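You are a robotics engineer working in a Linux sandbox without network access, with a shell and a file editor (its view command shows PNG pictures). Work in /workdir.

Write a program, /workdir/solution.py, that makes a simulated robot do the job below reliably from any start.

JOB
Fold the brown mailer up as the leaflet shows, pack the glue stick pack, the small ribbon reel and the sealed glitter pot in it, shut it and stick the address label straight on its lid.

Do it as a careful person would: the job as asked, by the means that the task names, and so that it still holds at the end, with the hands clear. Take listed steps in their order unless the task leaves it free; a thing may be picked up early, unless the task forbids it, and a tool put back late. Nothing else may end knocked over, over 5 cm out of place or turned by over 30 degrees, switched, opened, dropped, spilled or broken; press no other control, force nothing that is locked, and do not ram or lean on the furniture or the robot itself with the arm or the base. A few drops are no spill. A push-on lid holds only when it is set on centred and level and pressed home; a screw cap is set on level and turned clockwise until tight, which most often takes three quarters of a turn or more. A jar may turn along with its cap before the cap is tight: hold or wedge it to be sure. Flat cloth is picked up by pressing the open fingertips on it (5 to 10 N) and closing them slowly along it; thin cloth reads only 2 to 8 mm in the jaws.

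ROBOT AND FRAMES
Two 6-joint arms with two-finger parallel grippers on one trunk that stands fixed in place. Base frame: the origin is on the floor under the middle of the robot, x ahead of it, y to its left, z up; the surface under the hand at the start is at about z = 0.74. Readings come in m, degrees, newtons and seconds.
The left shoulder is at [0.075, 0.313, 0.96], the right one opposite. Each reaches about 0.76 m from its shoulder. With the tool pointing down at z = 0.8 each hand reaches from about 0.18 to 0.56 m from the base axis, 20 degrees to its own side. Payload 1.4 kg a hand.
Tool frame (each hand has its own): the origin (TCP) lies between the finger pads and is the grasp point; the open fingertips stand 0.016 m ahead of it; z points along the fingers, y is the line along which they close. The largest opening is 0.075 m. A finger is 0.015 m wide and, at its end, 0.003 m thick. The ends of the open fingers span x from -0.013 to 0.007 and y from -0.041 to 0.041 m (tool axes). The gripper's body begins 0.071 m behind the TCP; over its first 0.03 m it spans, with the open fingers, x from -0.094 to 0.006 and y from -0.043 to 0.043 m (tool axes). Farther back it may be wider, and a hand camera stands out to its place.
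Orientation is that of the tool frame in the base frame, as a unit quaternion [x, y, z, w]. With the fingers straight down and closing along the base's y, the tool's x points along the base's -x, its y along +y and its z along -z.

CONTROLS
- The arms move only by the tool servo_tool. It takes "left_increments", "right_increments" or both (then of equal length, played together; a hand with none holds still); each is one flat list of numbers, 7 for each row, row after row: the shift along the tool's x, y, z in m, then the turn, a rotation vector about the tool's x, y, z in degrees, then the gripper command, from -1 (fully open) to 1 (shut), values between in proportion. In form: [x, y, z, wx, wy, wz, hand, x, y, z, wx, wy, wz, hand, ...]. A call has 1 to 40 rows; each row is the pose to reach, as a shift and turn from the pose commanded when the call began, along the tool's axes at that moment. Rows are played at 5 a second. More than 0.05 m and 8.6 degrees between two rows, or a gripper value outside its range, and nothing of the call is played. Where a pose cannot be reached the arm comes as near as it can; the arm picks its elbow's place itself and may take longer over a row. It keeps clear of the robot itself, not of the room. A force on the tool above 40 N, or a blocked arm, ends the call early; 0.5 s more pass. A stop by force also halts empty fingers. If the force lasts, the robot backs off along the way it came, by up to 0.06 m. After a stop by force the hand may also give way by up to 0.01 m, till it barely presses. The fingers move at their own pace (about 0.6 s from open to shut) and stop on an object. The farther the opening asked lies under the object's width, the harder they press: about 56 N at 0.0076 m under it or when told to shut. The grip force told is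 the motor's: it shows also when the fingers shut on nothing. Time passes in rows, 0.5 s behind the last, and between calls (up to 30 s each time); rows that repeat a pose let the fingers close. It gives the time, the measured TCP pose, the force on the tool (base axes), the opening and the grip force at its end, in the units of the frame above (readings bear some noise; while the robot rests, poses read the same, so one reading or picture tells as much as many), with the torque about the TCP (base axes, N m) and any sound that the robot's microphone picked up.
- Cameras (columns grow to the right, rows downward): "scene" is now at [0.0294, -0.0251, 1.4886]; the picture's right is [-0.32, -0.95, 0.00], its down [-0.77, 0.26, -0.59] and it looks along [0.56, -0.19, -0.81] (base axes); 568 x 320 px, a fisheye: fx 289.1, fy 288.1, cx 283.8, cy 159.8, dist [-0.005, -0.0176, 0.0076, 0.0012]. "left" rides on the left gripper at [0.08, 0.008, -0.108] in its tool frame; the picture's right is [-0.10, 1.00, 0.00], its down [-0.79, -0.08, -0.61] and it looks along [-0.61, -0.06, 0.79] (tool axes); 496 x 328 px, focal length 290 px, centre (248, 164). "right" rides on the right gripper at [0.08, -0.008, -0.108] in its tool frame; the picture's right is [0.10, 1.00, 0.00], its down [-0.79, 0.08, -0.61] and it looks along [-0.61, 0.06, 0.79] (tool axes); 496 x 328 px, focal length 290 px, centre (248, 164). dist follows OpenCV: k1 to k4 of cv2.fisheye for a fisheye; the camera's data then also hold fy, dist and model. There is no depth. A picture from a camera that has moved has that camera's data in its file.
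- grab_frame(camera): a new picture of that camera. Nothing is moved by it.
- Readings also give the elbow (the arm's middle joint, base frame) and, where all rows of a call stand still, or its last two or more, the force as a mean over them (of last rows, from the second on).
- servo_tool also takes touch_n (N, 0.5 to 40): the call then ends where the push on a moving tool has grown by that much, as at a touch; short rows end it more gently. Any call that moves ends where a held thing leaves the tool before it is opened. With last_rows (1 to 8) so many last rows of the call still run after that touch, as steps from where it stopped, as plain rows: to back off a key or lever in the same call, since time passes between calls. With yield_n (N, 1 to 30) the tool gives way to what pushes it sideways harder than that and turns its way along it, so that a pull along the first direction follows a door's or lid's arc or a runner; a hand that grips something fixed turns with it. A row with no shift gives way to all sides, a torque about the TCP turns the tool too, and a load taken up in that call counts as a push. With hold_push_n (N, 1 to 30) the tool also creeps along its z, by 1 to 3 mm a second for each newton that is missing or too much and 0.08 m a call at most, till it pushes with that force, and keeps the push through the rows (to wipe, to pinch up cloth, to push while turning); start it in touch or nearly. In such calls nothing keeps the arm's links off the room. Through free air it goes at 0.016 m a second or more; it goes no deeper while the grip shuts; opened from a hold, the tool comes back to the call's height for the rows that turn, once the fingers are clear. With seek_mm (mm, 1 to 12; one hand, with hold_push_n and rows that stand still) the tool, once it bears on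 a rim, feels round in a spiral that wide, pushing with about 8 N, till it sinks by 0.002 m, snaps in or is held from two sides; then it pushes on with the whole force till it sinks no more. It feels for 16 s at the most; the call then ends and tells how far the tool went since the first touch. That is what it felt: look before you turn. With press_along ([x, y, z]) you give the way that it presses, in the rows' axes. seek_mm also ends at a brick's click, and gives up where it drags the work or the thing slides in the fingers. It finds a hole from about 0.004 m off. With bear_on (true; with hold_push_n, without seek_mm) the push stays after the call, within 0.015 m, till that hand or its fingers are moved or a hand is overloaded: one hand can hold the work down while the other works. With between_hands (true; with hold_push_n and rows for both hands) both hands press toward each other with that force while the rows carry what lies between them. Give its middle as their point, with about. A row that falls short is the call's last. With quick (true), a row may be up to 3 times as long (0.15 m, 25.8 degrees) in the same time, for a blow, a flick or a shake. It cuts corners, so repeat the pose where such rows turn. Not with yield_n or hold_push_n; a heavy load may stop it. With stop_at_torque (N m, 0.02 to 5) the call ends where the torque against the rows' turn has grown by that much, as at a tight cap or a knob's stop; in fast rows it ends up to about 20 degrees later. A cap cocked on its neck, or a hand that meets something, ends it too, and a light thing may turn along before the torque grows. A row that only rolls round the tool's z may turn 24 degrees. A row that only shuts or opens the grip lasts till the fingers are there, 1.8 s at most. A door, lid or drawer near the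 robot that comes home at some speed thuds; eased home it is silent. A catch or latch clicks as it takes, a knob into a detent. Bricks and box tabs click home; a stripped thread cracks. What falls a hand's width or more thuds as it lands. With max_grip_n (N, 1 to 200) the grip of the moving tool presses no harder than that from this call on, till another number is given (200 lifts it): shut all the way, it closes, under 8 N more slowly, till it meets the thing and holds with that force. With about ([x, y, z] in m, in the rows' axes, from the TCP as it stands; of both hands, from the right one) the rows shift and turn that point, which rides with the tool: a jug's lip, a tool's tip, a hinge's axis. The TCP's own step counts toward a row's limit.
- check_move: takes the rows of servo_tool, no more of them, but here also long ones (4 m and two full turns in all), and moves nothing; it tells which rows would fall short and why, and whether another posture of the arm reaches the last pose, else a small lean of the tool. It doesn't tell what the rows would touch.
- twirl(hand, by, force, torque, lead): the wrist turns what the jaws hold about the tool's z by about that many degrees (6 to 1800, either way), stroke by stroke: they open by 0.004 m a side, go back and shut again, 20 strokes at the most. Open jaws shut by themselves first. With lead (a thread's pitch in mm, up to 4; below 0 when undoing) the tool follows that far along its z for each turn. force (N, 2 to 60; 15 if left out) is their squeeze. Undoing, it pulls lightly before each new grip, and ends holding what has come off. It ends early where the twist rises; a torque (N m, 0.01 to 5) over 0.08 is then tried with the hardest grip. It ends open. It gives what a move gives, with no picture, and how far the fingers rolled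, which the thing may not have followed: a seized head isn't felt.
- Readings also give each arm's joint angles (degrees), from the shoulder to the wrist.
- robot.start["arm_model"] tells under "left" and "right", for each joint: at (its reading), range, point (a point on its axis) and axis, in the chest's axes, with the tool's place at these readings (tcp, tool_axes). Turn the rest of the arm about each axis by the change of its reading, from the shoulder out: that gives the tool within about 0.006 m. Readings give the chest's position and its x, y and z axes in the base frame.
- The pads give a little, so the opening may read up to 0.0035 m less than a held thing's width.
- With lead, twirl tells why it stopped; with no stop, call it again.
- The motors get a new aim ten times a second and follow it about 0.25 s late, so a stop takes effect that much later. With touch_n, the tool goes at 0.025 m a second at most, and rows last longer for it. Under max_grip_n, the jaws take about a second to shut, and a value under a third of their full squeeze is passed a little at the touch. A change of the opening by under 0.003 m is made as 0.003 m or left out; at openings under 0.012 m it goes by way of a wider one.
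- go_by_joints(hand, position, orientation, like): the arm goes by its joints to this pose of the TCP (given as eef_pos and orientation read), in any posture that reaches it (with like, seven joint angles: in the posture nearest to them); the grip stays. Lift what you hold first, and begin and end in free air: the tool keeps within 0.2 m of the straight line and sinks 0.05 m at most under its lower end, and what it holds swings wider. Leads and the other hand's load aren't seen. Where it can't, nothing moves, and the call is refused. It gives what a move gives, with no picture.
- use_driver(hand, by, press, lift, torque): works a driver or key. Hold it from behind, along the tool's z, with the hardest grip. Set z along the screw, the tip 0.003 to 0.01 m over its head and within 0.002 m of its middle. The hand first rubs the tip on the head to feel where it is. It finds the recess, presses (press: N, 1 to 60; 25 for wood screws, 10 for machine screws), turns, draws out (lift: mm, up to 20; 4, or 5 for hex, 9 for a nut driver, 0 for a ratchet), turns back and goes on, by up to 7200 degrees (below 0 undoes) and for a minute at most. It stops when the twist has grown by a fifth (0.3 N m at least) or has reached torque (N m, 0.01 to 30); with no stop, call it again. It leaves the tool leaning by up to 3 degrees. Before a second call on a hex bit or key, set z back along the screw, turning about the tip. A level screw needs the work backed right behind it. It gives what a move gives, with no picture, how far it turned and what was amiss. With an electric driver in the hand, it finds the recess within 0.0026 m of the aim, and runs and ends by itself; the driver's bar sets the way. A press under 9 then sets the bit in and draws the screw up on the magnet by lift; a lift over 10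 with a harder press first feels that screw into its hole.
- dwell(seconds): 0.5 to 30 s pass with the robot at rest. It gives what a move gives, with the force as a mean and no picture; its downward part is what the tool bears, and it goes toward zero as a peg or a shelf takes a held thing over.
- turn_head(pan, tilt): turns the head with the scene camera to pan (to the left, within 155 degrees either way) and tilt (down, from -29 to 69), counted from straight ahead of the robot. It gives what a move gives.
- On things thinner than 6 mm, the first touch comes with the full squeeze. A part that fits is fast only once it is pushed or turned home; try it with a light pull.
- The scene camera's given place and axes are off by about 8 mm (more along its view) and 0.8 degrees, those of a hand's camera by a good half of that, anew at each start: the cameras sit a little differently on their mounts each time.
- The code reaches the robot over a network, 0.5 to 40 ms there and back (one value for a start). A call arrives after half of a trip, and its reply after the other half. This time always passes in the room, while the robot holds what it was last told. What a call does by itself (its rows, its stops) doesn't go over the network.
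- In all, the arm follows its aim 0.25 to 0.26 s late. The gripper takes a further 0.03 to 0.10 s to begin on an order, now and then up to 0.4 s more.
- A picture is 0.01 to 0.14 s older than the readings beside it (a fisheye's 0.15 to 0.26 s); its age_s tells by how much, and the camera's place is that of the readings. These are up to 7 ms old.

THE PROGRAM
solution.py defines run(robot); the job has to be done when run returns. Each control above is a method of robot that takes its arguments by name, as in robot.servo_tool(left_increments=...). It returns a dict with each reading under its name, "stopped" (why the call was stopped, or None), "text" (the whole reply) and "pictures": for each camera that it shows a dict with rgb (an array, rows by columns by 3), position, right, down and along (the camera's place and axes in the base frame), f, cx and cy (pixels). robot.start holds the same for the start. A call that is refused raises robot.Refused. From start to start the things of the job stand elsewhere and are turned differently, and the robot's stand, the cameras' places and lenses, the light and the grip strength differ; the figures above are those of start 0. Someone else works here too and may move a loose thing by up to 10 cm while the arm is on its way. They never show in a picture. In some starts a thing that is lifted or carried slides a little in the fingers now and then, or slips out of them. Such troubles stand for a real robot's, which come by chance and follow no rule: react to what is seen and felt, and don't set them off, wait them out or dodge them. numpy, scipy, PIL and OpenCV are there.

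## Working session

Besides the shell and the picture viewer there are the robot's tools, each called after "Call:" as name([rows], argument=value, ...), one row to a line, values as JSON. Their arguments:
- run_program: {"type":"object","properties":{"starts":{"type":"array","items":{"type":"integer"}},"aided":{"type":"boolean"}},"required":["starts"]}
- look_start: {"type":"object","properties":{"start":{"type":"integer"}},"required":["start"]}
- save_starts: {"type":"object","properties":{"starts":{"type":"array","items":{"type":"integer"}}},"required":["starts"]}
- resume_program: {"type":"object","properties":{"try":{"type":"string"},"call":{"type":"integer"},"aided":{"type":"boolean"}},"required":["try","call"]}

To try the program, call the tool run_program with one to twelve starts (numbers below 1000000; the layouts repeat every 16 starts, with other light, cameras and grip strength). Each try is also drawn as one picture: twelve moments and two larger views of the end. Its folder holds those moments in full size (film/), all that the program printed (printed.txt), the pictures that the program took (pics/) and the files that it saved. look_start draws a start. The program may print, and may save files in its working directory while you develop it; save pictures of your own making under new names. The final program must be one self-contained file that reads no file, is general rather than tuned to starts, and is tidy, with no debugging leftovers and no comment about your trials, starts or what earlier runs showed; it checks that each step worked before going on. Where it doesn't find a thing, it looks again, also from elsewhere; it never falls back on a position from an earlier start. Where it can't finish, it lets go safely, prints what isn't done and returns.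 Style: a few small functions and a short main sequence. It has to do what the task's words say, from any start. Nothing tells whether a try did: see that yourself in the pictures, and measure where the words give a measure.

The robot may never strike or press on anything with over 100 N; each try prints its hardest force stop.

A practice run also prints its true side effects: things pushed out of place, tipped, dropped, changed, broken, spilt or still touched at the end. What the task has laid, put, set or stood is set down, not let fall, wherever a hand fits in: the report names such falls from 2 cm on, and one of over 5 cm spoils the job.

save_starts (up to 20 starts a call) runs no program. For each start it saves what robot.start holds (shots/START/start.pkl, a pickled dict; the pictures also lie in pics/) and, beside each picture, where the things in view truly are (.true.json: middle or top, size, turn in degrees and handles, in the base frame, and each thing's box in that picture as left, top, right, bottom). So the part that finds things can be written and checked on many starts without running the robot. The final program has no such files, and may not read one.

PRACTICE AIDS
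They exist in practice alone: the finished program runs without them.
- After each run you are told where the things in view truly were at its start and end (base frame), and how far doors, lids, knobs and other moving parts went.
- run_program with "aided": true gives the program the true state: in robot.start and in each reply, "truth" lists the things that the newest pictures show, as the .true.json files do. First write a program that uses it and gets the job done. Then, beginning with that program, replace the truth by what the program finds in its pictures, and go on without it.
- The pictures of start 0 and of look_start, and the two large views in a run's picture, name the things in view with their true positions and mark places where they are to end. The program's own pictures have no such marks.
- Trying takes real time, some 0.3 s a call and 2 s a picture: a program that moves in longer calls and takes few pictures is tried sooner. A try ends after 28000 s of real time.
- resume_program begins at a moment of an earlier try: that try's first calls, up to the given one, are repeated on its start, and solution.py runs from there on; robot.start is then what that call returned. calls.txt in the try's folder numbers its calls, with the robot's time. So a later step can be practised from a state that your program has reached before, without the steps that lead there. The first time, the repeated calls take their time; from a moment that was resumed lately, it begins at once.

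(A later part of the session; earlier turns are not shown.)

```bash
cd /workdir && cat src/10_geometry.py src/20_arm.py
```

```text
"""Fold the mailer, pack the three items, shut it and stick the address label on its lid.

Lengths are in metres and angles in degrees. The mailer's own axes are u (to its right), v (from the
front wall to the lid) and w (up). Its pose, its crease angles and the errors of both arms and of all
cameras are estimated together by fitting a model of the blank to the edges seen in the pictures.
"""
import re
from collections import namedtuple

import cv2
import numpy as np
from scipy.ndimage import map_coordinates
from scipy.optimize import least_squares
from scipy.spatial.transform import Rotation

TABLE = 0.74
SIDE = {'left': 1, 'right': -1}
OTHER = {'left': 'right', 'right': 'left'}
X, Y, Z = np.eye(3)
DOWN = np.diag([-1., 1, -1])
DIRECTIONS = [v / np.linalg.norm(v) for v in np.argwhere(np.ones((3, 3, 3))) - 1 if v.any()]


class Trouble(Exception):
    """A step did not go as planned."""


# ---------------------------------------------------------------- geometry

def sind(a):
    return np.sin(np.radians(a))


def cosd(a):
    return np.cos(np.radians(a))


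def wrap(a):
    return (a + 180) % 360 - 180


def unit(v):
    return v / (np.linalg.norm(v, axis=-1, keepdims=True) + 1e-12)


def spin(vector):
    return cv2.Rodrigues(np.radians(np.asarray(vector, float)))[0]


def spin_between(A, B):
    return Rotation.from_matrix(A.T @ B).as_rotvec(degrees=True)


def frame(z, x):
    z = unit(z)
    x = unit(x - z * (z @ x))
    return np.column_stack([x, np.cross(z, x), z])


def shifts(axes):
    """Twists (velocity of the origin, rate of turn) of unit shifts along these axes."""
    return np.hstack([axes, 0 * axes])


def turns(axes, points):
    """Twists of turns by one degree about these axes through these points."""
    return np.radians(np.hstack([np.cross(points, axes), axes]))


def camera_of(picture):
    return np.array(picture['position']), np.column_stack([picture['right'], picture['down'], picture['along']])


def project(picture, camera, points):
    """Pixels of points in the base frame."""
    d = (points - camera[0]) @ camera[1]
    centre = [picture['cx'], picture['cy']]
    if picture.get('model') != 'fisheye':
        return d[..., :2] / np.maximum(d[..., 2:], 1e-3) * picture['f'] + centre
    r = np.hypot(d[..., :1], d[..., 1:2]) + 1e-9
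    a = np.arctan2(r, d[..., 2:])
    a = a * (1 + sum(k * a ** (2 * i + 2) for i, k in enumerate(picture['dist'])))
    return d[..., :2] * a / r * [picture['f'], picture['fy']] + centre


def sample(image, pixels):
    return map_coordinates(image, [pixels[..., 1], pixels[..., 0]], order=1, cval=np.nan)


# ---------------------------------------------------------------- the arms

LIMITS = np.array([[-148, 173], [-88, 118], [2, 175], [-88, 88], [2, 178], [-118, 118]], float)
STIFFNESS = np.array([80, 80, 80, 11, 11, 11.])  # N m per radian
STAND = np.array([0.15, 0.85])                   # how far forward and up the robot's stand reaches
MOST_GIVE = 0.109                                # an arm that stays farther from its command counts as blocked
TIP = 0.016                                      # the fingertips stand this far ahead of the TCP


def shoulder(hand):
    return np.array([0.06, 0.3 * SIDE[hand], 0.96])


def joints(hand, tip, R):
    """Joint angles for a pose of the fingertips, and how many degrees they stay within their limits."""
    s = SIDE[hand]
    wrist = tip - R @ [0.044, 0, 0.1663 + TIP] - shoulder(hand)
    swing = np.degrees(np.arctan2(wrist[1], wrist[0]))
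    pitch, yaw, roll = Rotation.from_matrix(spin(-swing * Z) @ R @ DOWN).as_euler('YXZ', degrees=True)
    r, h = np.hypot(*wrist[:2]) - 0.02 + 0.074 * sind(pitch), wrist[2] + 0.074 * cosd(pitch)
    a, b, d = 0.264, 0.2522, np.hypot(r, h)
    bend, rise = np.degrees(np.arccos(np.clip([(d * d - a * a - b * b) / (2 * a * b), (d * d + a * a - b * b) / (2 * a * d)], -1, 1)))
    upper, elbow = np.degrees(np.arctan2(r, h)) - rise, bend + 13.76
    q = np.array([-s * swing, upper, elbow, 180 + pitch - upper - elbow, 90 + s * yaw, s * roll])
    return q, min(*(q - LIMITS[:, 0]), *(LIMITS[:, 1] - q), 1000 * (a + b - d) - 2)


def forward(hand, q):
    """The pose of the fingertips for joint angles, and each joint's axis and a point on it."""
    s = SIDE[hand]
    links = [(shoulder(hand), -s * Z, 0), ([0.02, 0, 0], Y, 0), ([0, 0, 0.264], Y, 90),
             ([0.245, 0, 0.06], Y, 90), ([0, 0, -0.074], s * X, 90), ([0, 0, 0], s * Z, 0)]
    p, R, axes, points = np.zeros(3), np.eye(3), [], []
    for (offset, axis, zero), angle in zip(links, q):
        p = p + R @ offset
        axes.append(R @ axis)
        points.append(p)
        R = R @ spin(axis * (angle - zero))
    return p + R @ [-0.044, 0, -0.1663 - TIP], R @ DOWN, np.array(axes), np.array(points)


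def as_it_is(hand, errors, tip, R):
    """The true pose for a pose that is read, and the twists of the errors: shift, tilt, joint offsets."""
    tilt, base = spin([*errors[3:5], 0]), shoulder(hand)
    tip, R, axes, points = forward(hand, joints(hand, tip, R)[0] + errors[5:11])
    moved = (np.vstack([tip, base, base, points]) - base) @ tilt.T + base + errors[:3]
    return moved[0], tilt @ R, np.vstack([shifts(np.eye(3)), turns(np.vstack([X, Y, axes @ tilt.T]), moved[1:])])


def command_for(hand, errors, tip, R, force):
    """The joint angles to command for the soft arm to be at a true pose and exert a force there, and their margin."""
    tilt, base = spin([*errors[3:5], 0]), shoulder(hand)
    tip = tilt.T @ (tip - errors[:3] - base) + base
    q, margin = joints(hand, tip, tilt.T @ R)
    axes, points = forward(hand, q)[2:]
    levers = np.cross(axes, tip - points)
    give = levers @ force / STIFFNESS
    q = q - errors[5:11] + np.degrees(give) * MOST_GIVE / max(MOST_GIVE, np.linalg.norm(give @ levers))
    return q, min(margin + 5, *(q - LIMITS[:, 0]), *(LIMITS[:, 1] - q), q[2] - 16)


def hand_balls(tip, R, opening):
    """Balls (x, y, z, radius) that fill the fingers and the gripper with its camera."""
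    finger = [(-2, 2, -4, 6), (-6, 3, -14, 9), (-5, 6, -28, 11), (-20, 5, -28, 11), (-9, 10, -48, 16), (-34, 10, -48, 16),
              (-12, 14, -70, 19), (-38, 14, -70, 19), (-62, 14, -70, 19)]
    body = [(x, y, -102, 22) for x in (-12, -44, -76) for y in (-25, 25)] + [(-87, y, -102, 16) for y in (-37, 37)]
    body += [(-44, 0, -140, 36), (40, 0, -150, 20), (88, 0, -141, 26)]
    balls = np.array([(x, s * (y + 500 * opening), z, r) for s in (-1, 1) for x, y, z, r in finger] + body) / 1000
    return np.c_[tip + balls[:, :3] @ R.T, balls[:, 3]]


def arm_balls(hand, tip, R, opening):
    axes, points = forward(hand, joints(hand, tip, R)[0])[2:]
    motor = [(*(points[4] + SIDE[hand] * out * axes[4]), 0.036) for out in (0.045, 0.072)]
    links = np.vstack([np.linspace(a, b, 6) for a, b in zip(points[1:4], points[2:5])])
    return np.vstack([hand_balls(tip, R, opening), motor, np.c_[links, np.full(len(links), 0.05)]])


def gap_to_body(hand, tip, R, opening):
    """How far the arm stays from the stand, and the hand from its shoulder."""
    arm, gripper = arm_balls(hand, tip, R, opening), hand_balls(tip, R, opening)
    return min((np.hypot(*np.maximum(arm[:, [0, 2]] - STAND, 0).T) - arm[:, 3]).min(),
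               (np.linalg.norm(gripper[:, :2] - shoulder(hand)[:2], axis=1) - gripper[:, 3]).min() - 0.065)
```

```bash
cd /workdir && cat src/30_mailer.py src/40_vision.py src/45_things.py
```

```text
# ---------------------------------------------------------------- the mailer

Panel = namedtuple('Panel', 'parent crease way outline')
HALF_CARD = 0.0015


def mailer_panels():
    """Each panel's parent, a point of its crease, the way it points and its outline, all as it lies flat."""
    middle = {
        'base': (None, 0, 0, [(88.5, -51.5), (88.5, 51.5)]),
        'front': ('base', -51.5, -1, [(0, -94), (8.5, -98.5), (11, -104.5), (85, -104.5), (85, -51.5)]),
        'back': ('base', 51.5, 1, [(85, 51.5), (85, 104.5)]),
        'lid': ('back', 104.5, 1, [(77, 104.5), (77, 204)]),
        'flap': ('lid', 204, 1, [(73, 204), (73, 233), (70, 241), (64, 248), (54, 252)])}
    ear = [(85, 53), (131, 53), (131, 86.5), (106, 101), (85, 101.5)]
    sides = {
        'front ear': ('front', 85, [(u, -v) for u, v in ear[::-1]]),
        'back ear': ('back', 85, ear),
        'outer': ('base', 88.5, [(88.5, -52), (141.5, -52), (141.5, 52), (88.5, 52)]),
        'top': ('outer', 141.5, [(141.5, -48.3), (148, -48.3), (148, 48.3), (141.5, 48.3)]),
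        'inner': ('top', 148, [(148, -48.3), (197, -45.7), (197, 45.7), (148, 48.3)]),
        'wing': ('lid', 77, [(77, 106.5), (88, 109), (100, 118), (112, 133), (121.5, 150), (121.5, 181), (77, 201)])}
    panels = {name: (parent, (0, v), (0, way), half + [(-a, b) for a, b in half[::-1] if a])
              for name, (parent, v, way, half) in middle.items()}
    for hand, s in SIDE.items():
        for name, (parent, u, outline) in sides.items():
            panels[f'{hand} {name}'] = (f'{hand} {parent}' if parent in sides else parent, (-s * u, 0), (-s, 0),
                                        [(-s * a, b) for a, b in outline[::-s]])
    return {name: Panel(parent, np.r_[crease, 1.5] / 1000, np.r_[way, 0.], np.array([(u, v, 1.5) for u, v in outline]) / 1000)
            for name, (parent, crease, way, outline) in panels.items()}


PANELS = mailer_panels()
NAMES = list(PANELS)
CREASES = NAMES[1:]


def carries(crease, name):
    return name is not None and (name == crease or carries(crease, PANELS[name].parent))


def panel_map():
    """Which panel covers each square millimetre of the flat blank; -1 for none."""
    cells = np.full((600, 600), -1, np.int16)
    for k, panel in enumerate(PANELS.values()):
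        cv2.fillPoly(cells, [np.int32(np.round(panel.outline[:, :2] * 1000 + 300))], k)
    return cells


def panel_at(flat):
    cell = np.int32(np.clip(np.round(flat[..., :2] * 1000 + 300), 0, 599))
    return PANEL_MAP[cell[..., 1], cell[..., 0]]


def rim_points(spacing=0.007):
    """Points along all panel outlines: the panel, the place, the outward direction and whether the card is cut there."""
    found = []
    for k, panel in enumerate(PANELS.values()):
        for a, b in zip(panel.outline, np.roll(panel.outline, -1, 0)):
            count = int(np.linalg.norm(b - a) / spacing) + 1
            for t in (np.arange(count) + 0.5) / count:
                point, out = a + t * (b - a), np.cross(unit(b - a), Z)
                beyond = panel_at(point + 0.002 * out)
                found.append((k, point, out, beyond < 0 or NAMES[beyond] != panel.parent and PANELS[NAMES[beyond]].parent != NAMES[k]))
    return [np.array(column) for column in zip(*found)]


PANEL_MAP = panel_map()
RIM_PANEL, RIM_POINT, RIM_OUT, RIM_CUT = rim_points()
RIM_CARRIED = np.array([[carries(crease, name) for crease in CREASES] for name in NAMES])[RIM_PANEL]


def fold(pose, angles):
    """Each panel's turn and shift from flat to base coordinates, and the twists of x, y, yaw and all creases."""
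    placed = {'base': (spin(pose[2] * Z), np.array([*pose[:2], TABLE]))}
    axes, points = [Z], [placed['base'][1]]
    for name, angle in zip(CREASES, angles):
        panel = PANELS[name]
        R, t = placed[panel.parent]
        axis = np.array([panel.way[1], -panel.way[0], 0])
        bent = R @ spin(axis * angle)
        axes.append(R @ axis)
        points.append(t + R @ panel.crease)
        placed[name] = bent, points[-1] - bent @ panel.crease
    R, t = map(np.array, zip(*placed.values()))
    return R, t, np.vstack([shifts(np.array([X, Y])), turns(np.array(axes), np.array(points))])


def first_hit(R, t, eye, points):
    """The panel that the ray from the eye through each point meets first; -1 for none."""
    start = np.einsum('kji,kj->ki', R, eye - t)[:, None]
    rays = (points - eye) @ R
    reach = (HALF_CARD * (1 + np.sign(start[..., 2] - HALF_CARD)) - start[..., 2]) / (rays[..., 2] + 1e-12)
    met = (panel_at(start + reach[..., None] * rays) == np.arange(len(R))[:, None]) & (reach > 0)
    return np.where(met.any(0), np.where(met, reach, np.inf).argmin(0), -1)



# ---------------------------------------------------------------- fitting the model to pictures

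ARM = {'left': slice(0, 11), 'right': slice(11, 22)}
MOUNT = {'left': slice(22, 28), 'right': slice(28, 34), 'scene': slice(34, 40)}
JITTER, POSE, ANGLES = slice(40, 46), slice(46, 49), slice(49, 49 + len(CREASES))
ARM_SPREAD = [.01, .006, .004, .7, .7, 1, 1, 1, 3, 2, 2]
ARM_DRIFT = [.0005] * 3 + [0, 0, .05, .05, .05, .15, .15, .15]
MOUNT_SPREAD = {'left': [.003] * 3 + [.4] * 3, 'right': [.003] * 3 + [.4] * 3, 'scene': [.006] * 3 + [.6] * 3}
JITTER_SPREAD = {'left': [.001] * 3 + [.25] * 3, 'right': [.001] * 3 + [.25] * 3, 'scene': [.0003] * 3 + [.03] * 3}

View = namedtuple('View', 'name picture poses openings brown light')


def make_view(name, picture, poses, openings):
    rgb = cv2.GaussianBlur(np.float32(picture['rgb']), (0, 0), 0.6)
    red, blue, light = rgb[..., 0], rgb[..., 2], rgb.mean(2)
    cast = min(1.3, np.percentile((red / (blue + 1))[light >= min(60, np.median(light))], 30))
    return View(name, picture, poses, openings, red - cast * blue, light)


def true_camera(state, view):
    """The camera's true place and axes, and how each entry of the state moves it."""
    place, axes = camera_of(view.picture)
    twists = np.zeros((len(state), 6))
    if view.name in SIDE:
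        tip, R = view.poses[view.name]
        true_tip, true_R, twists[ARM[view.name]] = as_it_is(view.name, state[ARM[view.name]], tip, R)
        place, axes = true_tip + true_R @ R.T @ (place - tip), true_R @ R.T @ axes
    twists[MOUNT[view.name]] = twists[JITTER] = np.vstack([shifts(axes.T), turns(axes.T, place)])
    error = state[MOUNT[view.name]] + state[JITTER]
    return (place + axes @ error[:3], axes @ spin(error[3:])), twists


def behind_arms(state, view, eye, points):
    """Which points an arm hides from the eye."""
    balls = np.vstack([arm_balls(hand, *as_it_is(hand, state[ARM[hand]], *view.poses[hand])[:2], view.openings[hand])
                       for hand in SIDE])
    balls = balls[np.linalg.norm(balls[:, :3] - eye, axis=1) > 0.08]
    rays, centres = points - eye, balls[:, :3] - eye
    along = np.clip(unit(rays) @ centres.T, 0, np.linalg.norm(rays, axis=1)[:, None])
    misses = (centres ** 2).sum(1) + along ** 2 - 2 * along * (unit(rays) @ centres.T)
    return (misses < (balls[:, 3] + 0.003) ** 2).any(1)


Edges = namedtuple('Edges', 'index pixels steps shade J')


def visible_edges(state, view, chosen=slice(None)):
    """The rim points that should show as edges, with their pixels, a pixel's step outward and their Jacobian.

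    Where more card lies beyond an edge, its shade tells whether that should be lighter (1) or darker (-1).
    """
    camera, camera_twists = true_camera(state, view)
    eye, index = camera[0], np.arange(len(RIM_PANEL))[chosen]
    R, t, twists = fold(state[POSE], state[ANGLES])
    faces = R[:, :, 2] * np.sign(((eye - t) * R[:, :, 2]).sum(1) - HALF_CARD)[:, None]
    panel = RIM_PANEL[index]
    out, face = np.einsum('nij,nj->ni', R[panel], RIM_OUT[index]), faces[panel]
    points = np.einsum('nij,nj->ni', R[panel], RIM_POINT[index]) + t[panel] + HALF_CARD * face
    rays, pixel = unit(points - eye), np.linalg.norm(points - eye, axis=1)[:, None] / view.picture['f']
    normal = unit(np.cross(np.cross(face, out), rays))
    normal *= np.sign((normal * out).sum(1))[:, None]
    step = normal * pixel
    shows = (first_hit(R, t, eye, points - 2 * step - 0.0005 * out) == panel) & ((points - eye) @ camera[1][:, 2] > 0.04)
    beyond = first_hit(R, t, eye, points + 2 * step + 0.002 * normal)
    shade = np.where(beyond < 0, 0, np.fix(2.5 * (faces[beyond, 2].clip(0) - face[:, 2].clip(0))).clip(-1, 1))
    shows &= ((beyond < 0) | (shade != 0)) & ~behind_arms(state, view, eye, points)
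    points = points - 2 * HALF_CARD * face * (RIM_CUT[index] & (shade > 0) & ((face * normal).sum(1) < 0))[:, None]
    wrench = np.hstack([normal, np.cross(points, normal)]) / pixel
    J = -wrench @ camera_twists.T
    J[:, POSE.start:] = wrench @ twists.T * np.hstack([np.ones((len(index), 3)), RIM_CARRIED[index]])
    pixels = project(view.picture, camera, points)
    shows &= ((pixels > 3) & (pixels < np.array(view.brown.shape[::-1]) - 4)).all(1)
    steps = project(view.picture, camera, points + step) - pixels
    return Edges(*(column[shows] for column in (index, pixels, steps, shade, J)))


def edge_offsets(view, edges, reach):
    """How many pixels farther out than expected the edges lie; nan where none is within reach."""
    offsets = np.arange(-np.ceil(np.max(reach, initial=1)) - 1, np.ceil(np.max(reach, initial=1)) + 1.1, 0.5)
    spots = edges.pixels[:, None] + offsets[:, None] * edges.steps[:, None]
    inner = edges.shade[:, None] != 0
    profile = np.where(inner, -0.5 * edges.shade[:, None] * sample(view.light, spots), sample(view.brown, spots))
    fall, offsets = np.nan_to_num(profile[:, :-3] - profile[:, 3:]), offsets[:-3] + 0.75
    least = np.where(inner, 0.06, 0.15) * (np.abs(profile[:, :-3]) + 15)
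    peak = (fall[:, 1:-1] >= fall[:, :-2]) & (fall[:, 1:-1] >= fall[:, 2:]) & (fall > least)[:, 1:-1]
    worth = peak * fall[:, 1:-1] * (1 - (offsets[1:-1] / np.reshape(reach, (-1, 1)) / 1.2) ** 2)
    best, rows = worth.argmax(1) + 1, np.arange(len(spots))
    a, b, c = (fall[rows, best + k] for k in (-1, 0, 1))
    return np.where(worth.max(1) > 0, offsets[best] + 0.25 * (a - c) / (a - 2 * b + c - 1e-6), np.nan)


def support(state, view, chosen=slice(None)):
    """For each rim point that should show, how well it lies on an edge (0 to 1)."""
    return np.nan_to_num(np.exp(-(edge_offsets(view, visible_edges(state, view, chosen), 3) / 1.5) ** 2))


def refine(mean, covariance, view, state, narrowings=(1, .7, .5, .35, .2, .1, .05, 0)):
    """One picture's update of a Kalman filter, iterated from this state."""
    prior, spread = np.linalg.inv(covariance), covariance
    for narrowing in narrowings:
        edges = visible_edges(state, view)
        reach = np.clip(2.5 * narrowing * np.sqrt((edges.J @ covariance * edges.J).sum(1)), 3, 40)
        offsets = edge_offsets(view, edges, reach)
        J, reach, offsets = (a[np.isfinite(offsets)] for a in (edges.J, reach, offsets))
        change = 0 * state
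        for _ in range(4):
            weights = 0.4 / (1 + ((offsets - J @ change) * 3 / reach) ** 2) ** 2 * 3 / reach
            spread = np.linalg.inv(prior + J.T * weights @ J)
            change = spread @ (J.T @ (weights * offsets) - prior @ (state - mean))
        state = state + change
    return state, (spread + spread.T) / 2


def scan_crease(state, view, crease, span):
    """The state with this crease at the angle, within the span, that fits the picture best."""
    k, trials = CREASES.index(crease), []
    for change in np.arange(-span, span + 1, 3.):
        trial = state.copy()
        trial[ANGLES.start + k] += change
        fits = support(trial, view, RIM_CARRIED[:, k])
        trials.append(((fits - 0.2).sum() - (change / span) ** 2, trial))
    return max(trials, key=lambda trial: trial[0])[1]


def search_pose(state, view, yaws):
    """The state with the mailer at the place and the yaw where its outline matches the picture best."""
    camera, cell, half = true_camera(state, view)[0], 0.004, 80
    xs, ys = np.arange(-0.12, 0.95, cell), np.arange(-0.7, 0.7, cell)
    table = np.stack(np.broadcast_arrays(xs[:, None], ys, TABLE), -1)
    brown = np.nan_to_num(sample(view.brown / (view.light + 20), project(view.picture, camera, table)))
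    brown = np.float32(np.clip(brown - np.median(brown[100:200, 100:250]).clip(max=0.05), 0, 0.2))
    trials = []
    for yaw in yaws:
        R, t, _ = fold([*state[POSE][:2], yaw], state[ANGLES])
        shape = np.zeros((2 * half + 1,) * 2, np.uint8)
        for panel, Q, shift in zip(PANELS.values(), R, t):
            rays = panel.outline @ Q.T + shift - camera[0]
            flat = camera[0][:2] + rays[:, :2] * (TABLE - camera[0][2]) / rays[:, 2:] - state[POSE][:2]
            cv2.fillPoly(shape, [np.int32(np.round(flat[:, ::-1] / cell + half))], 1)
        inside, around = shape - cv2.erode(shape, np.ones((7, 7))), cv2.dilate(shape, np.ones((7, 7))) - shape
        match = cv2.matchTemplate(brown, np.float32(inside / inside.sum() - around / around.sum()), cv2.TM_CCORR)
        i, j = np.unravel_index(match.argmax(), match.shape)
        trials.append((match[i, j], xs[i + half], ys[j + half], yaw))
    state = state.copy()
    state[POSE] = max(trials)[1:]
    return state


def fingertip_pixels(light, expected):
    """Where the dark fingertips end near the expected pixels; nan if that isn't clear."""
    found = []
    for x, y in np.int32(expected):
        window = cv2.resize(light[y - 26:y + 34, x - 30:x + 30], None, fx=4, fy=4)
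        labels = cv2.connectedComponents(np.uint8(window < (np.percentile(window[-30:], 15) + np.median(window[:24])) / 2))[1]
        ys, xs = np.nonzero(labels == np.bincount(labels[-1], minlength=2)[1:].argmax() + 1)
        top = ys.min(initial=len(labels))
        found.append([xs[ys < top + 6].mean() / 4 + x - 30.4, top / 4 + y - 26.5] if 0 < top < 210 else [np.nan] * 2)
    return np.array(found)


class Estimate:
    """All that is known of the arms' errors, the cameras' mounts and the mailer."""

    def __init__(self):
        spread = np.r_[ARM_SPREAD, ARM_SPREAD, *MOUNT_SPREAD.values(), np.ones(9), [0.5] * len(CREASES)]
        self.state, self.covariance = np.zeros(len(spread)), np.diag(spread ** 2)

    @property
    def pose(self):
        return self.state[POSE].copy()

    def angle(self, crease):
        return self.state[ANGLES][CREASES.index(crease)]

    def spread(self, crease):
        return np.sqrt(self.covariance.diagonal()[ANGLES][CREASES.index(crease)])

    def doubt(self, entries, spread):
        self.covariance[entries, entries] += np.diag(np.square(spread))

    def reset(self, entries, values, spread):
        self.state[entries] = values
        self.covariance[entries, :] = self.covariance[:, entries] = 0
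        self.doubt(entries, spread)

    def expect(self, crease, angle, spread=10):
        k = ANGLES.start + CREASES.index(crease)
        self.reset(slice(k, k + 1), angle, [spread])

    def take_in(self, view):
        """Fit the model to a picture. Tells whether it fitted; if not, the estimate stays as it was."""
        self.reset(JITTER, 0, JITTER_SPREAD[view.name])
        if view.name in SIDE:
            self.doubt(ARM[view.name], ARM_DRIFT)
        state, covariance = refine(self.state, self.covariance, view, self.state)
        doubtful = [crease for crease in CREASES if self.spread(crease) > 5]
        for crease in doubtful:
            state = scan_crease(state, view, crease, 3 * round(self.spread(crease)))
        if doubtful:
            state, covariance = refine(self.state, self.covariance, view, state, (.1, .05, 0, 0))
        fits = support(state, view)
        if len(fits) < 20 or fits.mean() < 0.5:
            return False
        self.state, self.covariance = state, covariance
        return True

    def measure(self, views, creases):
        """Set these creases, one after the other, to the angles at which their panels fit the pictures best."""
        states = []
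        for view in views:
            self.reset(JITTER, 0, JITTER_SPREAD[view.name])
            states.append(refine(self.state, self.covariance, view, self.state)[0])
        order = [CREASES.index(crease) for crease in creases]
        for n, k in enumerate(order):
            angles = np.arange(-3 if PANELS[CREASES[k]].parent == 'base' else -60, 115, 3.)
            chosen, scores = RIM_CARRIED[:, k] & ~RIM_CARRIED[:, [j for j in order[n + 1:] if carries(CREASES[k], CREASES[j])]].any(1), []
            for angle in angles:
                for state in states:
                    state[ANGLES.start + k] = angle
                scores.append(sum((support(state, view, chosen) - 0.3).sum() for state, view in zip(states, views)))
            best = angles[np.argmax(scores - 3 * np.tanh(np.abs(angles - self.angle(CREASES[k])) / 30))]
            self.expect(CREASES[k], best, 3)
            for state in states:
                state[ANGLES.start + k] = best

    def take_in_fingertips(self, views):
        """Tie a hand's camera to its fingertips, from pictures with one opening and changing backgrounds."""
        view = views[-1]
        camera, twists = true_camera(self.state, view)
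        tip, R, _ = as_it_is(view.name, self.state[ARM[view.name]], *view.poses[view.name])
        points = np.array([tip + R @ [0.005, s * (view.openings[view.name] / 2 + 0.0015), 0] for s in (-1, 1)])
        expected = project(view.picture, camera, points)
        missed = (fingertip_pixels(np.percentile([v.light for v in views], 75, axis=0), expected) - expected).ravel()
        J = np.zeros((4, len(self.state)))
        for k in range(len(self.state))[MOUNT[view.name]]:
            moved = points - 1e-3 * (twists[k, :3] + np.cross(twists[k, 3:], points))
            J[:, k] = 1e3 * (project(view.picture, camera, moved) - expected).ravel()
        J, missed = J[np.isfinite(missed)], missed[np.isfinite(missed)]
        gain = self.covariance @ J.T @ np.linalg.inv(J @ self.covariance @ J.T + np.eye(len(J)))
        self.state, self.covariance = self.state + gain @ missed, self.covariance - gain @ J @ self.covariance


# ---------------------------------------------------------------- finding the items and the label

# The tint tells the thing's own colour by the logarithms of red to green and of green to blue; the share is
# how much of the thing shows it at least, the rest being white. The spread is that of its height and its turns.
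Thing = namedtuple('Thing', 'name corners tint share spread')
Sight = namedtuple('Sight', 'centre yaw fit')


def block(*size):
    return np.array([(x, y, z) for x in (-1, 1) for y in (-1, 1) for z in (-1, 1)]) * size / 2


def drum(diameter, height):
    return np.array([(cosd(a), sind(a), z) for a in range(0, 360, 12) for z in (-1, 1)]) * [diameter, diameter, height] / 2


PACK = Thing('glue stick pack', block(0.028, 0.104, 0.018), lambda warm, yellow: (warm < -0.3) & (yellow < 0.35), 0.3, (0.004, 20, 4, 40))
REEL = Thing('ribbon reel', drum(0.053, 0.022), lambda warm, yellow: warm > 0.48, 0, (0.004, 1, 15, 15))
POT = Thing('glitter pot', drum(0.039, 0.025), lambda warm, yellow: (warm < 0) & (yellow > 0.35), 0.08, (0.004, 1, 15, 15))
LABEL = Thing('label', block(0.05, 0.075, 0), lambda warm, yellow: warm == np.inf, 0, (0.002, 20, 2, 2))


def white_masks(red, blue):
    """Guesses at what is white: a disc round a reel's dark hub, all above some brightness, or pale patches that edges enclose."""
    smooth = cv2.GaussianBlur(blue, (0, 0), 1.2)
    hub = cv2.erode(smooth, cv2.circle(np.zeros((19, 19), np.uint8), (9, 9), 9, 1)) - cv2.dilate(smooth, np.ones((3, 3)))
    if hub.max() > 0.35:
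        yield cv2.circle(np.zeros(blue.shape, np.uint8), cv2.minMaxLoc(hub)[3], 27, 1, -1) > 0
    for drop in np.arange(0.08, 1.3, 0.06):
        yield blue > blue.max() - drop
    slope = np.linalg.norm(np.gradient(cv2.GaussianBlur(np.dstack([red, blue]), (0, 0), 0.8), axis=(0, 1)), axis=(0, 3))
    pale = (red - blue < 0.35) & (blue > np.percentile(blue, 90) - 0.6)
    for least in 0.02, 0.03, 0.045, 0.07:
        _, patches, stats, _ = cv2.connectedComponentsWithStats(np.uint8(slope < least), connectivity=4)
        small = (stats[:, cv2.CC_STAT_AREA] > 80) & (stats[:, cv2.CC_STAT_AREA] < 5000)
        yield cv2.dilate(np.uint8(small[patches] & pale & (slope < least)), np.ones((5, 5))) > 0


def outlines(view, camera, thing, near, reach):
    """The convex outlines of blobs in the thing's colours, as they would lie on a level plane round a point."""
    corner, kernel = near[:2] - reach, np.ones((9, 9))
    cells = np.stack(np.meshgrid(*[np.arange(0, 2 * reach, 0.001)] * 2), -1) + corner
    pixels = np.float32(project(view.picture, camera, np.dstack([cells, np.full(cells.shape[:2], near[2])])))
    red, green, blue = cv2.split(np.log(cv2.remap(np.float32(view.picture['rgb']), pixels, None, cv2.INTER_LINEAR) + 8))
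    tinted = cv2.morphologyEx(np.uint8(thing.tint(red - green, green - blue)), cv2.MORPH_OPEN, np.ones((3, 3)))
    for white in [red - green < -glare for glare in (9, 0.18, 0.1)] if thing is PACK else white_masks(red, blue):
        mask = cv2.morphologyEx(cv2.morphologyEx(tinted | white, cv2.MORPH_CLOSE, kernel), cv2.MORPH_OPEN, kernel)
        for blob in cv2.findContours(mask, cv2.RETR_LIST, cv2.CHAIN_APPROX_SIMPLE)[0]:
            (x, y, w, h), hull, area = cv2.boundingRect(blob), cv2.convexHull(blob), -cv2.contourArea(blob, True)
            if area > 0.75 * cv2.contourArea(hull) and tinted[y:y + h, x:x + w].sum() >= thing.share * area:
                yield np.float32(hull[:, 0] / 1000 + corner)


def shadow(points, eye, height):
    """The convex outline that these points cover, seen from the eye, on a plane at this height."""
    flat = eye[:2] + (points - eye)[:, :2] * (height - eye[2]) / (points - eye)[:, 2:]
    return flat[cv2.convexHull(np.float32(flat), returnPoints=False)[:, 0]]


def beyond(hull, points):
    out = unit(np.roll(hull, -1, 0) - hull) @ [[0, -1], [1, 0]]
    return (points @ out.T - (hull * out).sum(1)).max(1)


def fit_outline(thing, outline, eye, height):
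    """The pose in which the thing would show this outline, and how well it does (0 to 1)."""
    middle, size, angle = cv2.minAreaRect(outline)
    start, ring = np.r_[middle, height, (angle + 90 * (size[0] > size[1])) % 180 - 180, 0, 0], np.vstack([outline, outline[:1]])
    run = np.r_[0, np.cumsum(np.linalg.norm(np.diff(ring, axis=0), axis=1))]
    points, spread = between(np.linspace(0, run[-1], 48), run, ring).T, np.r_[0.02, 0.02, thing.spread]

    def hull(change):
        pose = start + change * spread
        return shadow(pose[:3] + Rotation.from_euler('ZXY', pose[3:], degrees=True).apply(thing.corners), eye, height)

    best = least_squares(lambda change: np.r_[np.arcsinh(beyond(hull(change), points) / 0.002), change], np.zeros(6), max_nfev=20)
    areas = [cv2.contourArea(np.float32(shape)) for shape in (outline, hull(best.x))]
    pose = start + best.x * spread
    return Sight(pose[:3], pose[3], min(areas) / max(areas) - best.cost / 60)


def sight(state, view, thing, near, reach):
    """Where the picture shows the thing, within reach of a point and at about its height; None if nowhere."""
    camera, (width, length, _) = true_camera(state, view)[0], np.ptp(thing.corners, axis=0)
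    postures = [thing] + [thing._replace(corners=thing.corners[:, ::-1], spread=PACK.spread)] * (thing in (PACK, POT))
    sights = [fit_outline(posture, outline, camera[0], near[2]) for outline in outlines(view, camera, thing, near, reach)
              if 0.55 < cv2.contourArea(outline) / width / length < 2.5 and 0.8 < max(cv2.minAreaRect(outline)[1]) / length < 2.2
              for posture in postures]
    return max((seen for seen in sights if seen.fit > 0.5), key=lambda seen: seen.fit, default=None)


def sight_label(state, view, near, yaw, tilt=0):
    """The pose, close to this one, in which the label's rim is brightest against its surroundings; None if there is none."""
    camera, random = true_camera(state, view)[0], np.random.default_rng(0)
    image = cv2.GaussianBlur(np.log(np.float32(view.picture['rgb'][..., 2]) + 8), (0, 0), 0.7)
    outward = np.repeat([X, Y, -X, -Y], 10, 0)
    rim = (outward + np.tile(np.linspace(-0.9, 0.9, 10), 4)[:, None] * np.cross(Z, outward)) * LABEL.corners.max(0)
    spread = np.array([0.03, 0.03, 0.008, 12, 6, 3])
    start, changes = np.r_[near, yaw, tilt, 0], random.uniform(-1, 1, (12000, 6)) * [1, 1, 0.5, 1, 0.5, 0]
    for width in 0.003, 0.003, 0.002, 0.002, 0.0015, 0.001, 0.001:
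        poses = start + changes * spread
        R = Rotation.from_euler('ZXY', poses[:, 3:], degrees=True)
        inner, outer = (sample(image, project(view.picture, camera, poses[:, None, :3] + (rim + side * outward) @ R.inv().as_matrix()))
                        for side in (-width, width))
        fits = np.nan_to_num(np.tanh((inner - outer) / 0.3)).mean(1) - 0.03 * (changes[:, 2:] ** 2).sum(1)
        best = np.argsort(-fits)[:30]
        changes = changes[best].repeat(50, 0) + random.normal(0, width, (1500, 6)) * [25, 25, 70, 50, 70, 70]
    return Sight(poses[best, :3].mean(0), poses[best, 3].mean(), fits[best[0]]) if fits[best[0]] > 0.62 else None
```

```bash
cd /workdir && cat src/50_rig.py
```

```text
# ---------------------------------------------------------------- moving and looking

OPEN = 0.075
FRICTION = np.array([.2, .25, .25, .2, .3, .2])  # degrees by which each joint trails its command
FLEX = 0.00025                                   # metres per newton by which the links bend, unseen by the readings
Way = namedtuple('Way', 'tip R opening force step', defaults=(0., np.zeros(3), 0.04))
Load = namedtuple('Load', 'taken angle')         # the way in which a held thing was taken, and the tool's lean or swing in it


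def raised(way, height):
    return Way(way.tip + height * Z, way.R, way.opening)


def backed(way, distance):
    return Way(way.tip - distance * way.R[:, 2], way.R, way.opening)


def touching(point, R, toward=-Z, force=0 * Z, step=0.015):
    """The way that puts the shut fingers' foremost corner, toward a direction, on this point."""
    x, y, _ = np.tanh(R.T @ toward / 0.1)
    return Way(point - R @ [0.0075 * x - 0.0025, 0.003 * y, 0], R, 0., force, step)


def leg(hand, start, end, count):
    """Poses from one set of joint angles to another, with the fingertips on a straight line if that is in reach."""
    poses = [forward(hand, q)[:2] for q in np.linspace(start, end, count + 1)]
    straight = [(tip, R) for tip, (_, R) in zip(np.linspace(poses[0][0], poses[-1][0], count + 1), poses)]
    return straight if all(joints(hand, *pose)[1] > 1 for pose in straight[1:-1]) else poses


def too_far(poses, step):
    return any(np.linalg.norm(b[0] - a[0]) > step or np.linalg.norm(spin_between(a[1], b[1])) > 8 for a, b in zip(poses, poses[1:]))


class Rig:
    """The robot, moved in true coordinates, and what its pictures have told."""

    def __init__(self, robot):
        self.robot, self.reply, self.known, self.clicks, self.head = robot, robot.start, Estimate(), 0, (0, 0)
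        self.lag = {hand: np.zeros(6) for hand in SIDE}
        self.aim = {hand: joints(hand, *self.read(hand))[0] for hand in SIDE}
        self.last = {hand: Way(*self.read(hand), OPEN) for hand in SIDE}
        self.opening, self.load, self.room = {hand: OPEN for hand in SIDE}, {}, None

    def read(self, hand):
        R = Rotation.from_quat(self.reply[f'{hand}_orientation']).as_matrix()
        return np.array(self.reply[f'{hand}_eef_pos']) + TIP * R[:, 2], R

    def pose(self, hand):
        return as_it_is(hand, self.known.state[ARM[hand]], *self.read(hand))[:2]

    def width(self, hand):
        return self.reply[f'{hand}_grip_width']

    def command(self, hand, way):
        """The joint angles for a way, and the degrees left to the joints or the millimetres left to the body."""
        q, margin = command_for(hand, self.known.state[ARM[hand]], way.tip + FLEX * way.force, way.R, way.force)
        return q, min(margin, 1000 * gap_to_body(hand, *forward(hand, q)[:2], way.opening) - 6)

    def adapted(self, hand, way):
        """The way with the tool turned a little, if it has to be, till it is in reach."""
        for _ in range(9):
            if self.command(hand, way)[1] > 1:
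                return way
            way = max((way._replace(R=spin(2 * axis) @ way.R) for axis in DIRECTIONS), key=lambda way: self.command(hand, way)[1])
        raise Trouble('a pose is out of reach')

    def reaches(self, hand, ways, margin=3):
        return all(self.command(hand, way)[1] > margin for way in ways)

    def ease(self, hand, ways):
        return min(20, *(self.command(hand, way)[1] for way in ways))

    def settle(self, *hands):
        """Take the commanded pose from the readings, of hands that rest in free air."""
        for hand in hands:
            self.aim[hand] = joints(hand, *self.read(hand))[0] + self.lag[hand]

    def plan(self, paths):
        """The rows that take the hands through these ways, and the row at which each way ends."""
        rows, ends = {hand: [(*forward(hand, self.aim[hand])[:2], None)] for hand in paths}, []
        for ways in zip(*paths.values()):
            legs = {}
            for hand, way in zip(paths, ways):
                q = self.command(hand, way)[0]
                self.lag[hand] = np.clip(q - self.aim[hand] + 2 * self.lag[hand], -FRICTION, FRICTION)
                legs[hand], self.aim[hand] = (self.aim[hand], q + self.lag[hand]), q + self.lag[hand]
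            count = 1
            while any(too_far(leg(hand, *legs[hand], count), way.step) for hand, way in zip(paths, ways)):
                count += 1
            for hand, way in zip(paths, ways):
                rows[hand] += [(*pose, way.opening) for pose in leg(hand, *legs[hand], count)[1:]]
            ends.append(count + sum(ends[-1:]))
        return rows, ends

    def move(self, paths, tries=4):
        """Take one hand or both through equally many ways, and go on after a harmless stop."""
        if not tries:
            raise Trouble('a move was stopped again and again')
        paths = {hand: [self.adapted(hand, way) for way in ways] for hand, ways in paths.items()}
        rows, ends = self.plan(paths)
        self.last.update({hand: ways[-1] for hand, ways in paths.items()})
        for first in range(0, ends[-1], 40):
            row = self.play({hand: rows[hand][first:first + 41] for hand in paths})
            if row:
                return self.move({hand: ways[np.searchsorted(ends[:-1], first + row):] for hand, ways in paths.items()}, tries - 1)

    def play(self, rows, **options):
        """Tells the row of a harmless stop: card that gave way between the jaws, or a jolt on the hand that holds still."""
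        increments, before = {}, dict(self.opening)
        for hand, ((tip0, R0, _), *rest) in rows.items():
            increments[f'{hand}_increments'] = [
                float(value) for tip, R, opening in rest for value in
                (*(R0.T @ (tip - TIP * R[:, 2] - tip0) + TIP * Z), *spin_between(R0, R), 1 - 2 * opening / OPEN)]
        try:
            self.reply = self.robot.servo_tool(**increments, **options)
        except self.robot.Refused as refusal:
            self.settle(*rows)
            raise Trouble(f'a move was refused: {refusal}')
        self.clicks += 'click' in self.reply['text']
        self.opening.update({hand: poses[-1][2] for hand, poses in rows.items()})
        why = self.reply['stopped'] or 'out of reach' * ('out of reach' in self.reply['text'])
        if not why:
            return None
        self.lag = {hand: np.zeros(6) for hand in SIDE}
        self.settle(*SIDE)
        stop = re.search(r'row (\d+) \((left|right) hand', why)
        if not stop or stop[2] in rows and not ('left the tool' in why and before[stop[2]] + self.width(stop[2]) > 0.001):
            raise Trouble(f'a move ended early: {why}')
        for hand in SIDE.keys() - rows.keys():
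            if self.last[hand].force[2] < -5:
                self.move({hand: [self.last[hand]]})
        return int(stop[1])

    def arrive(self, paths):
        """A move that ends in free air."""
        self.move(paths)
        self.settle(*paths)

    def grip(self, hand, opening, **options):
        """Open or shut the jaws where they are. Tells how far they stay apart."""
        for _ in range(3):
            if not self.play({hand: [(*forward(hand, self.aim[hand])[:2], opening)] * 2}, **options):
                break
        return self.width(hand)

    def wait(self, seconds):
        self.reply = self.robot.dwell(seconds=seconds)

    def turn_head(self, pan, tilt):
        if np.abs(np.subtract(self.head, (pan, tilt))).max() > 1:
            self.reply, self.head = self.robot.turn_head(pan=float(pan), tilt=float(tilt)), (pan, tilt)
            self.wait(0.5)

    def view(self, camera):
        self.reply = {**self.reply, **self.robot.grab_frame(camera=camera)}
        return make_view(camera, self.reply['pictures'][camera], {hand: self.read(hand) for hand in SIDE},
                         {hand: self.width(hand) for hand in SIDE})

    def look(self, camera):
        return self.known.take_in(self.view(camera))

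    def glance(self, hand):
        """Check a hand's place against the mailer from close by."""
        self.known.doubt(POSE, (0.002, 0.002, 1))
        self.look(hand)

    def spot(self, camera, thing, near, reach):
        return sight(self.known.state, self.view(camera), thing, np.asarray(near), reach)

    def spot_label(self, camera, near, yaw, tilt=0):
        return sight_label(self.known.state, self.view(camera), near, yaw, tilt)

    def mailer(self, hand='right'):
        return Place(self.known.pose, -SIDE[hand])


class Place:
    """The mailer's axes on the table; with u mirrored, the left hand can do as the right one does."""

    def __init__(self, pose, mirror=1):
        self.origin, self.axes = np.array([*pose[:2], TABLE]), spin(pose[2] * Z) * [mirror, 1, 1]
        self.u, self.v = self.axes.T[:2]

    def at(self, u, v, w=0.):
        return self.origin + self.axes @ [u, v, w]

    def tool(self, lean_u, lean_v, camera):
        """A tool that leans toward +u and +v, with its camera toward a bearing counted from u."""
        return frame(-self.axes @ np.r_[np.tan(np.radians([lean_u, lean_v])), 1], self.axes @ [cosd(camera), sind(camera), 0])


def between(x, xs, rows):
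    """Rows of numbers, given at the places xs, interpolated at x."""
    return np.array([np.interp(x, xs, column) for column in np.transpose(rows)])


def leaning(heading, lean, tilt=0):
    """A tool that leans toward its camera, which points to this heading, and is tilted about that direction."""
    return spin(heading * Z) @ spin(tilt * X) @ Place([0, 0, 0]).tool(lean, 0, 0)


def from_shoulder(hand, point, lean, sideways=0, roll=0):
    """A tool at this point that leans toward its shoulder and sideways; at no roll its camera is on the shoulder's side."""
    back = shoulder(hand) - point
    return Place([0, 0, np.degrees(np.arctan2(back[1], back[0]))]).tool(lean, sideways * SIDE[hand], roll * SIDE[hand])


def come_down(rig, ways, height=0.09):
    """Bring hands to just above these ways."""
    rig.arrive({hand: [raised(way, height), raised(way, 0.012)] for hand, way in ways.items()})


def press(rig, hand, way, newtons):
    pressing = way._replace(force=-newtons * Z, step=0.012)
    rig.move({hand: [way._replace(step=0.004), pressing]})
    return pressing


def step_through(rig, hand, ways):
    """Go through these ways one by one, so that the fingers keep up."""
    for way in ways:
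        rig.move({hand: [way]})


def let_go(rig, ways, height=0.09):
    rig.arrive({hand: [way._replace(force=0 * Z, step=0.02), raised(way, height)] for hand, way in ways.items()})


def park(rig, *hands, wide=False):
    """Lift these hands and take them to their own sides, where their cameras see the mailer, or far out of the way."""
    paths = {}
    for hand in hands:
        if wide:
            spot = np.array([0.22, 0.52 * SIDE[hand], 0.95])
            R = from_shoulder(hand, spot, 0, 0, 45)
        else:
            spot = np.array([0.27, np.clip(rig.known.pose[1], -0.1, 0.03) + 0.23 * SIDE[hand], 0.99])
            R = leaning(125 * SIDE[hand], 35)
        tip, now = rig.pose(hand)
        lifted, parked = Way(tip + max(0, 0.87 - tip[2]) * Z, now, rig.opening[hand]), Way(spot, R, rig.opening[hand])
        paths[hand] = [lifted if rig.reaches(hand, [lifted]) else parked, parked, parked._replace(opening=0.)]
    rig.arrive(paths)


def retreat(rig, *hands):
    """Let go of any card, and draw the hands back along their fingers; one that holds the mailer down goes last."""
    for hand in sorted(hands, key=lambda hand: -rig.last[hand].force[2]):
        if rig.width(hand) > 0.001 and hand not in rig.load:
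            rig.grip(hand, min(OPEN, max(rig.width(hand), 0.01) + 0.02), max_grip_n=200)
        here = Way(*rig.pose(hand), rig.opening[hand], step=0.02)
        if here.tip[2] < 0.94:
            away = [way for way in (backed(here, 0.08), raised(here, 0.06), backed(here, 0.03)) if rig.reaches(hand, [way], 1)]
            rig.arrive({hand: [here] + away[:1]})


def find_mailer(rig, yaws):
    """Search the table for the mailer, turned to one of these yaws."""
    for pan, tilt in (0, 62), (-12, 58), (12, 58):
        rig.turn_head(pan, tilt)
        view = rig.view('scene')
        for _ in range(2):
            rig.known.reset(POSE, search_pose(rig.known.state, view, yaws)[POSE], (0.008, 0.008, 3))
        if rig.known.take_in(view):
            return view
    raise Trouble('the mailer is not to be seen')


def locate(rig):
    """Fit the mailer anew in the scene camera's picture; search for it if it has been moved."""
    rig.turn_head(0, 62)
    rig.known.doubt(POSE, (0.006, 0.006, 3))
    if not rig.look('scene'):
        park(rig, *SIDE, wide=True)
        find_mailer(rig, rig.known.pose[2] + np.arange(-60, 61, 5))
    return rig.mailer()


def survey(rig, creases):
    """Measure these creases and the mailer's pose with all three cameras; search for it if it has been moved."""
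    park(rig, *SIDE)
    rig.turn_head(0, 62)
    views, known = [rig.view(camera) for camera in ('scene', *SIDE)], rig.known
    state, covariance = known.state.copy(), known.covariance.copy()
    for span in 0, 20, 90:
        if span:
            known.reset(POSE, search_pose(state, views[0], state[POSE][2] + np.arange(-span, span + 1, 5))[POSE], (0.005, 0.005, 2))
        known.doubt(POSE, (0.006, 0.006, 3))
        known.measure(views, creases)
        if sum(known.take_in(view) for view in views) > 1:
            return
        known.state, known.covariance = state.copy(), covariance.copy()
    park(rig, *SIDE, wide=True)
    find_mailer(rig, range(0, 360, 5))


def viewing_way(rig, hand, target, lean, sideways, roll):
    """A way from which the hand's camera sees the target, drawn toward the shoulder till it is in reach."""
    for nearer in np.arange(0, 0.3, 0.02):
        point = target + nearer * unit((shoulder(hand) - target) * [1, 1, 0])
        R = from_shoulder(hand, point, lean, sideways, roll)
        ray = R @ unit(np.array([-0.35, 0, 1]))
        way = Way(point + 0.1 * Z - 0.06 * ray * [1, 1, 0] / max(0.5, -ray[2]), R, OPEN)
        if rig.reaches(hand, [way], 8):
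            return way
    raise Trouble('the mailer is out of reach')


def calibrate(rig, hand):
    """Learn the arm's errors from pictures of the flat blank in several postures."""
    views = []
    for posture in (10, 0, 0), (30, 0, 95), (20, 30, 60), (20, -25, -60), (35, 0, -95):
        rig.arrive({hand: [viewing_way(rig, hand, rig.mailer().at(0, 0.04), *posture)]})
        views.append(rig.view(hand))
        if not rig.known.take_in(views[-1]):
            park(rig, hand)
            locate(rig)
    rig.known.take_in_fingertips(views)
    park(rig, hand)
```

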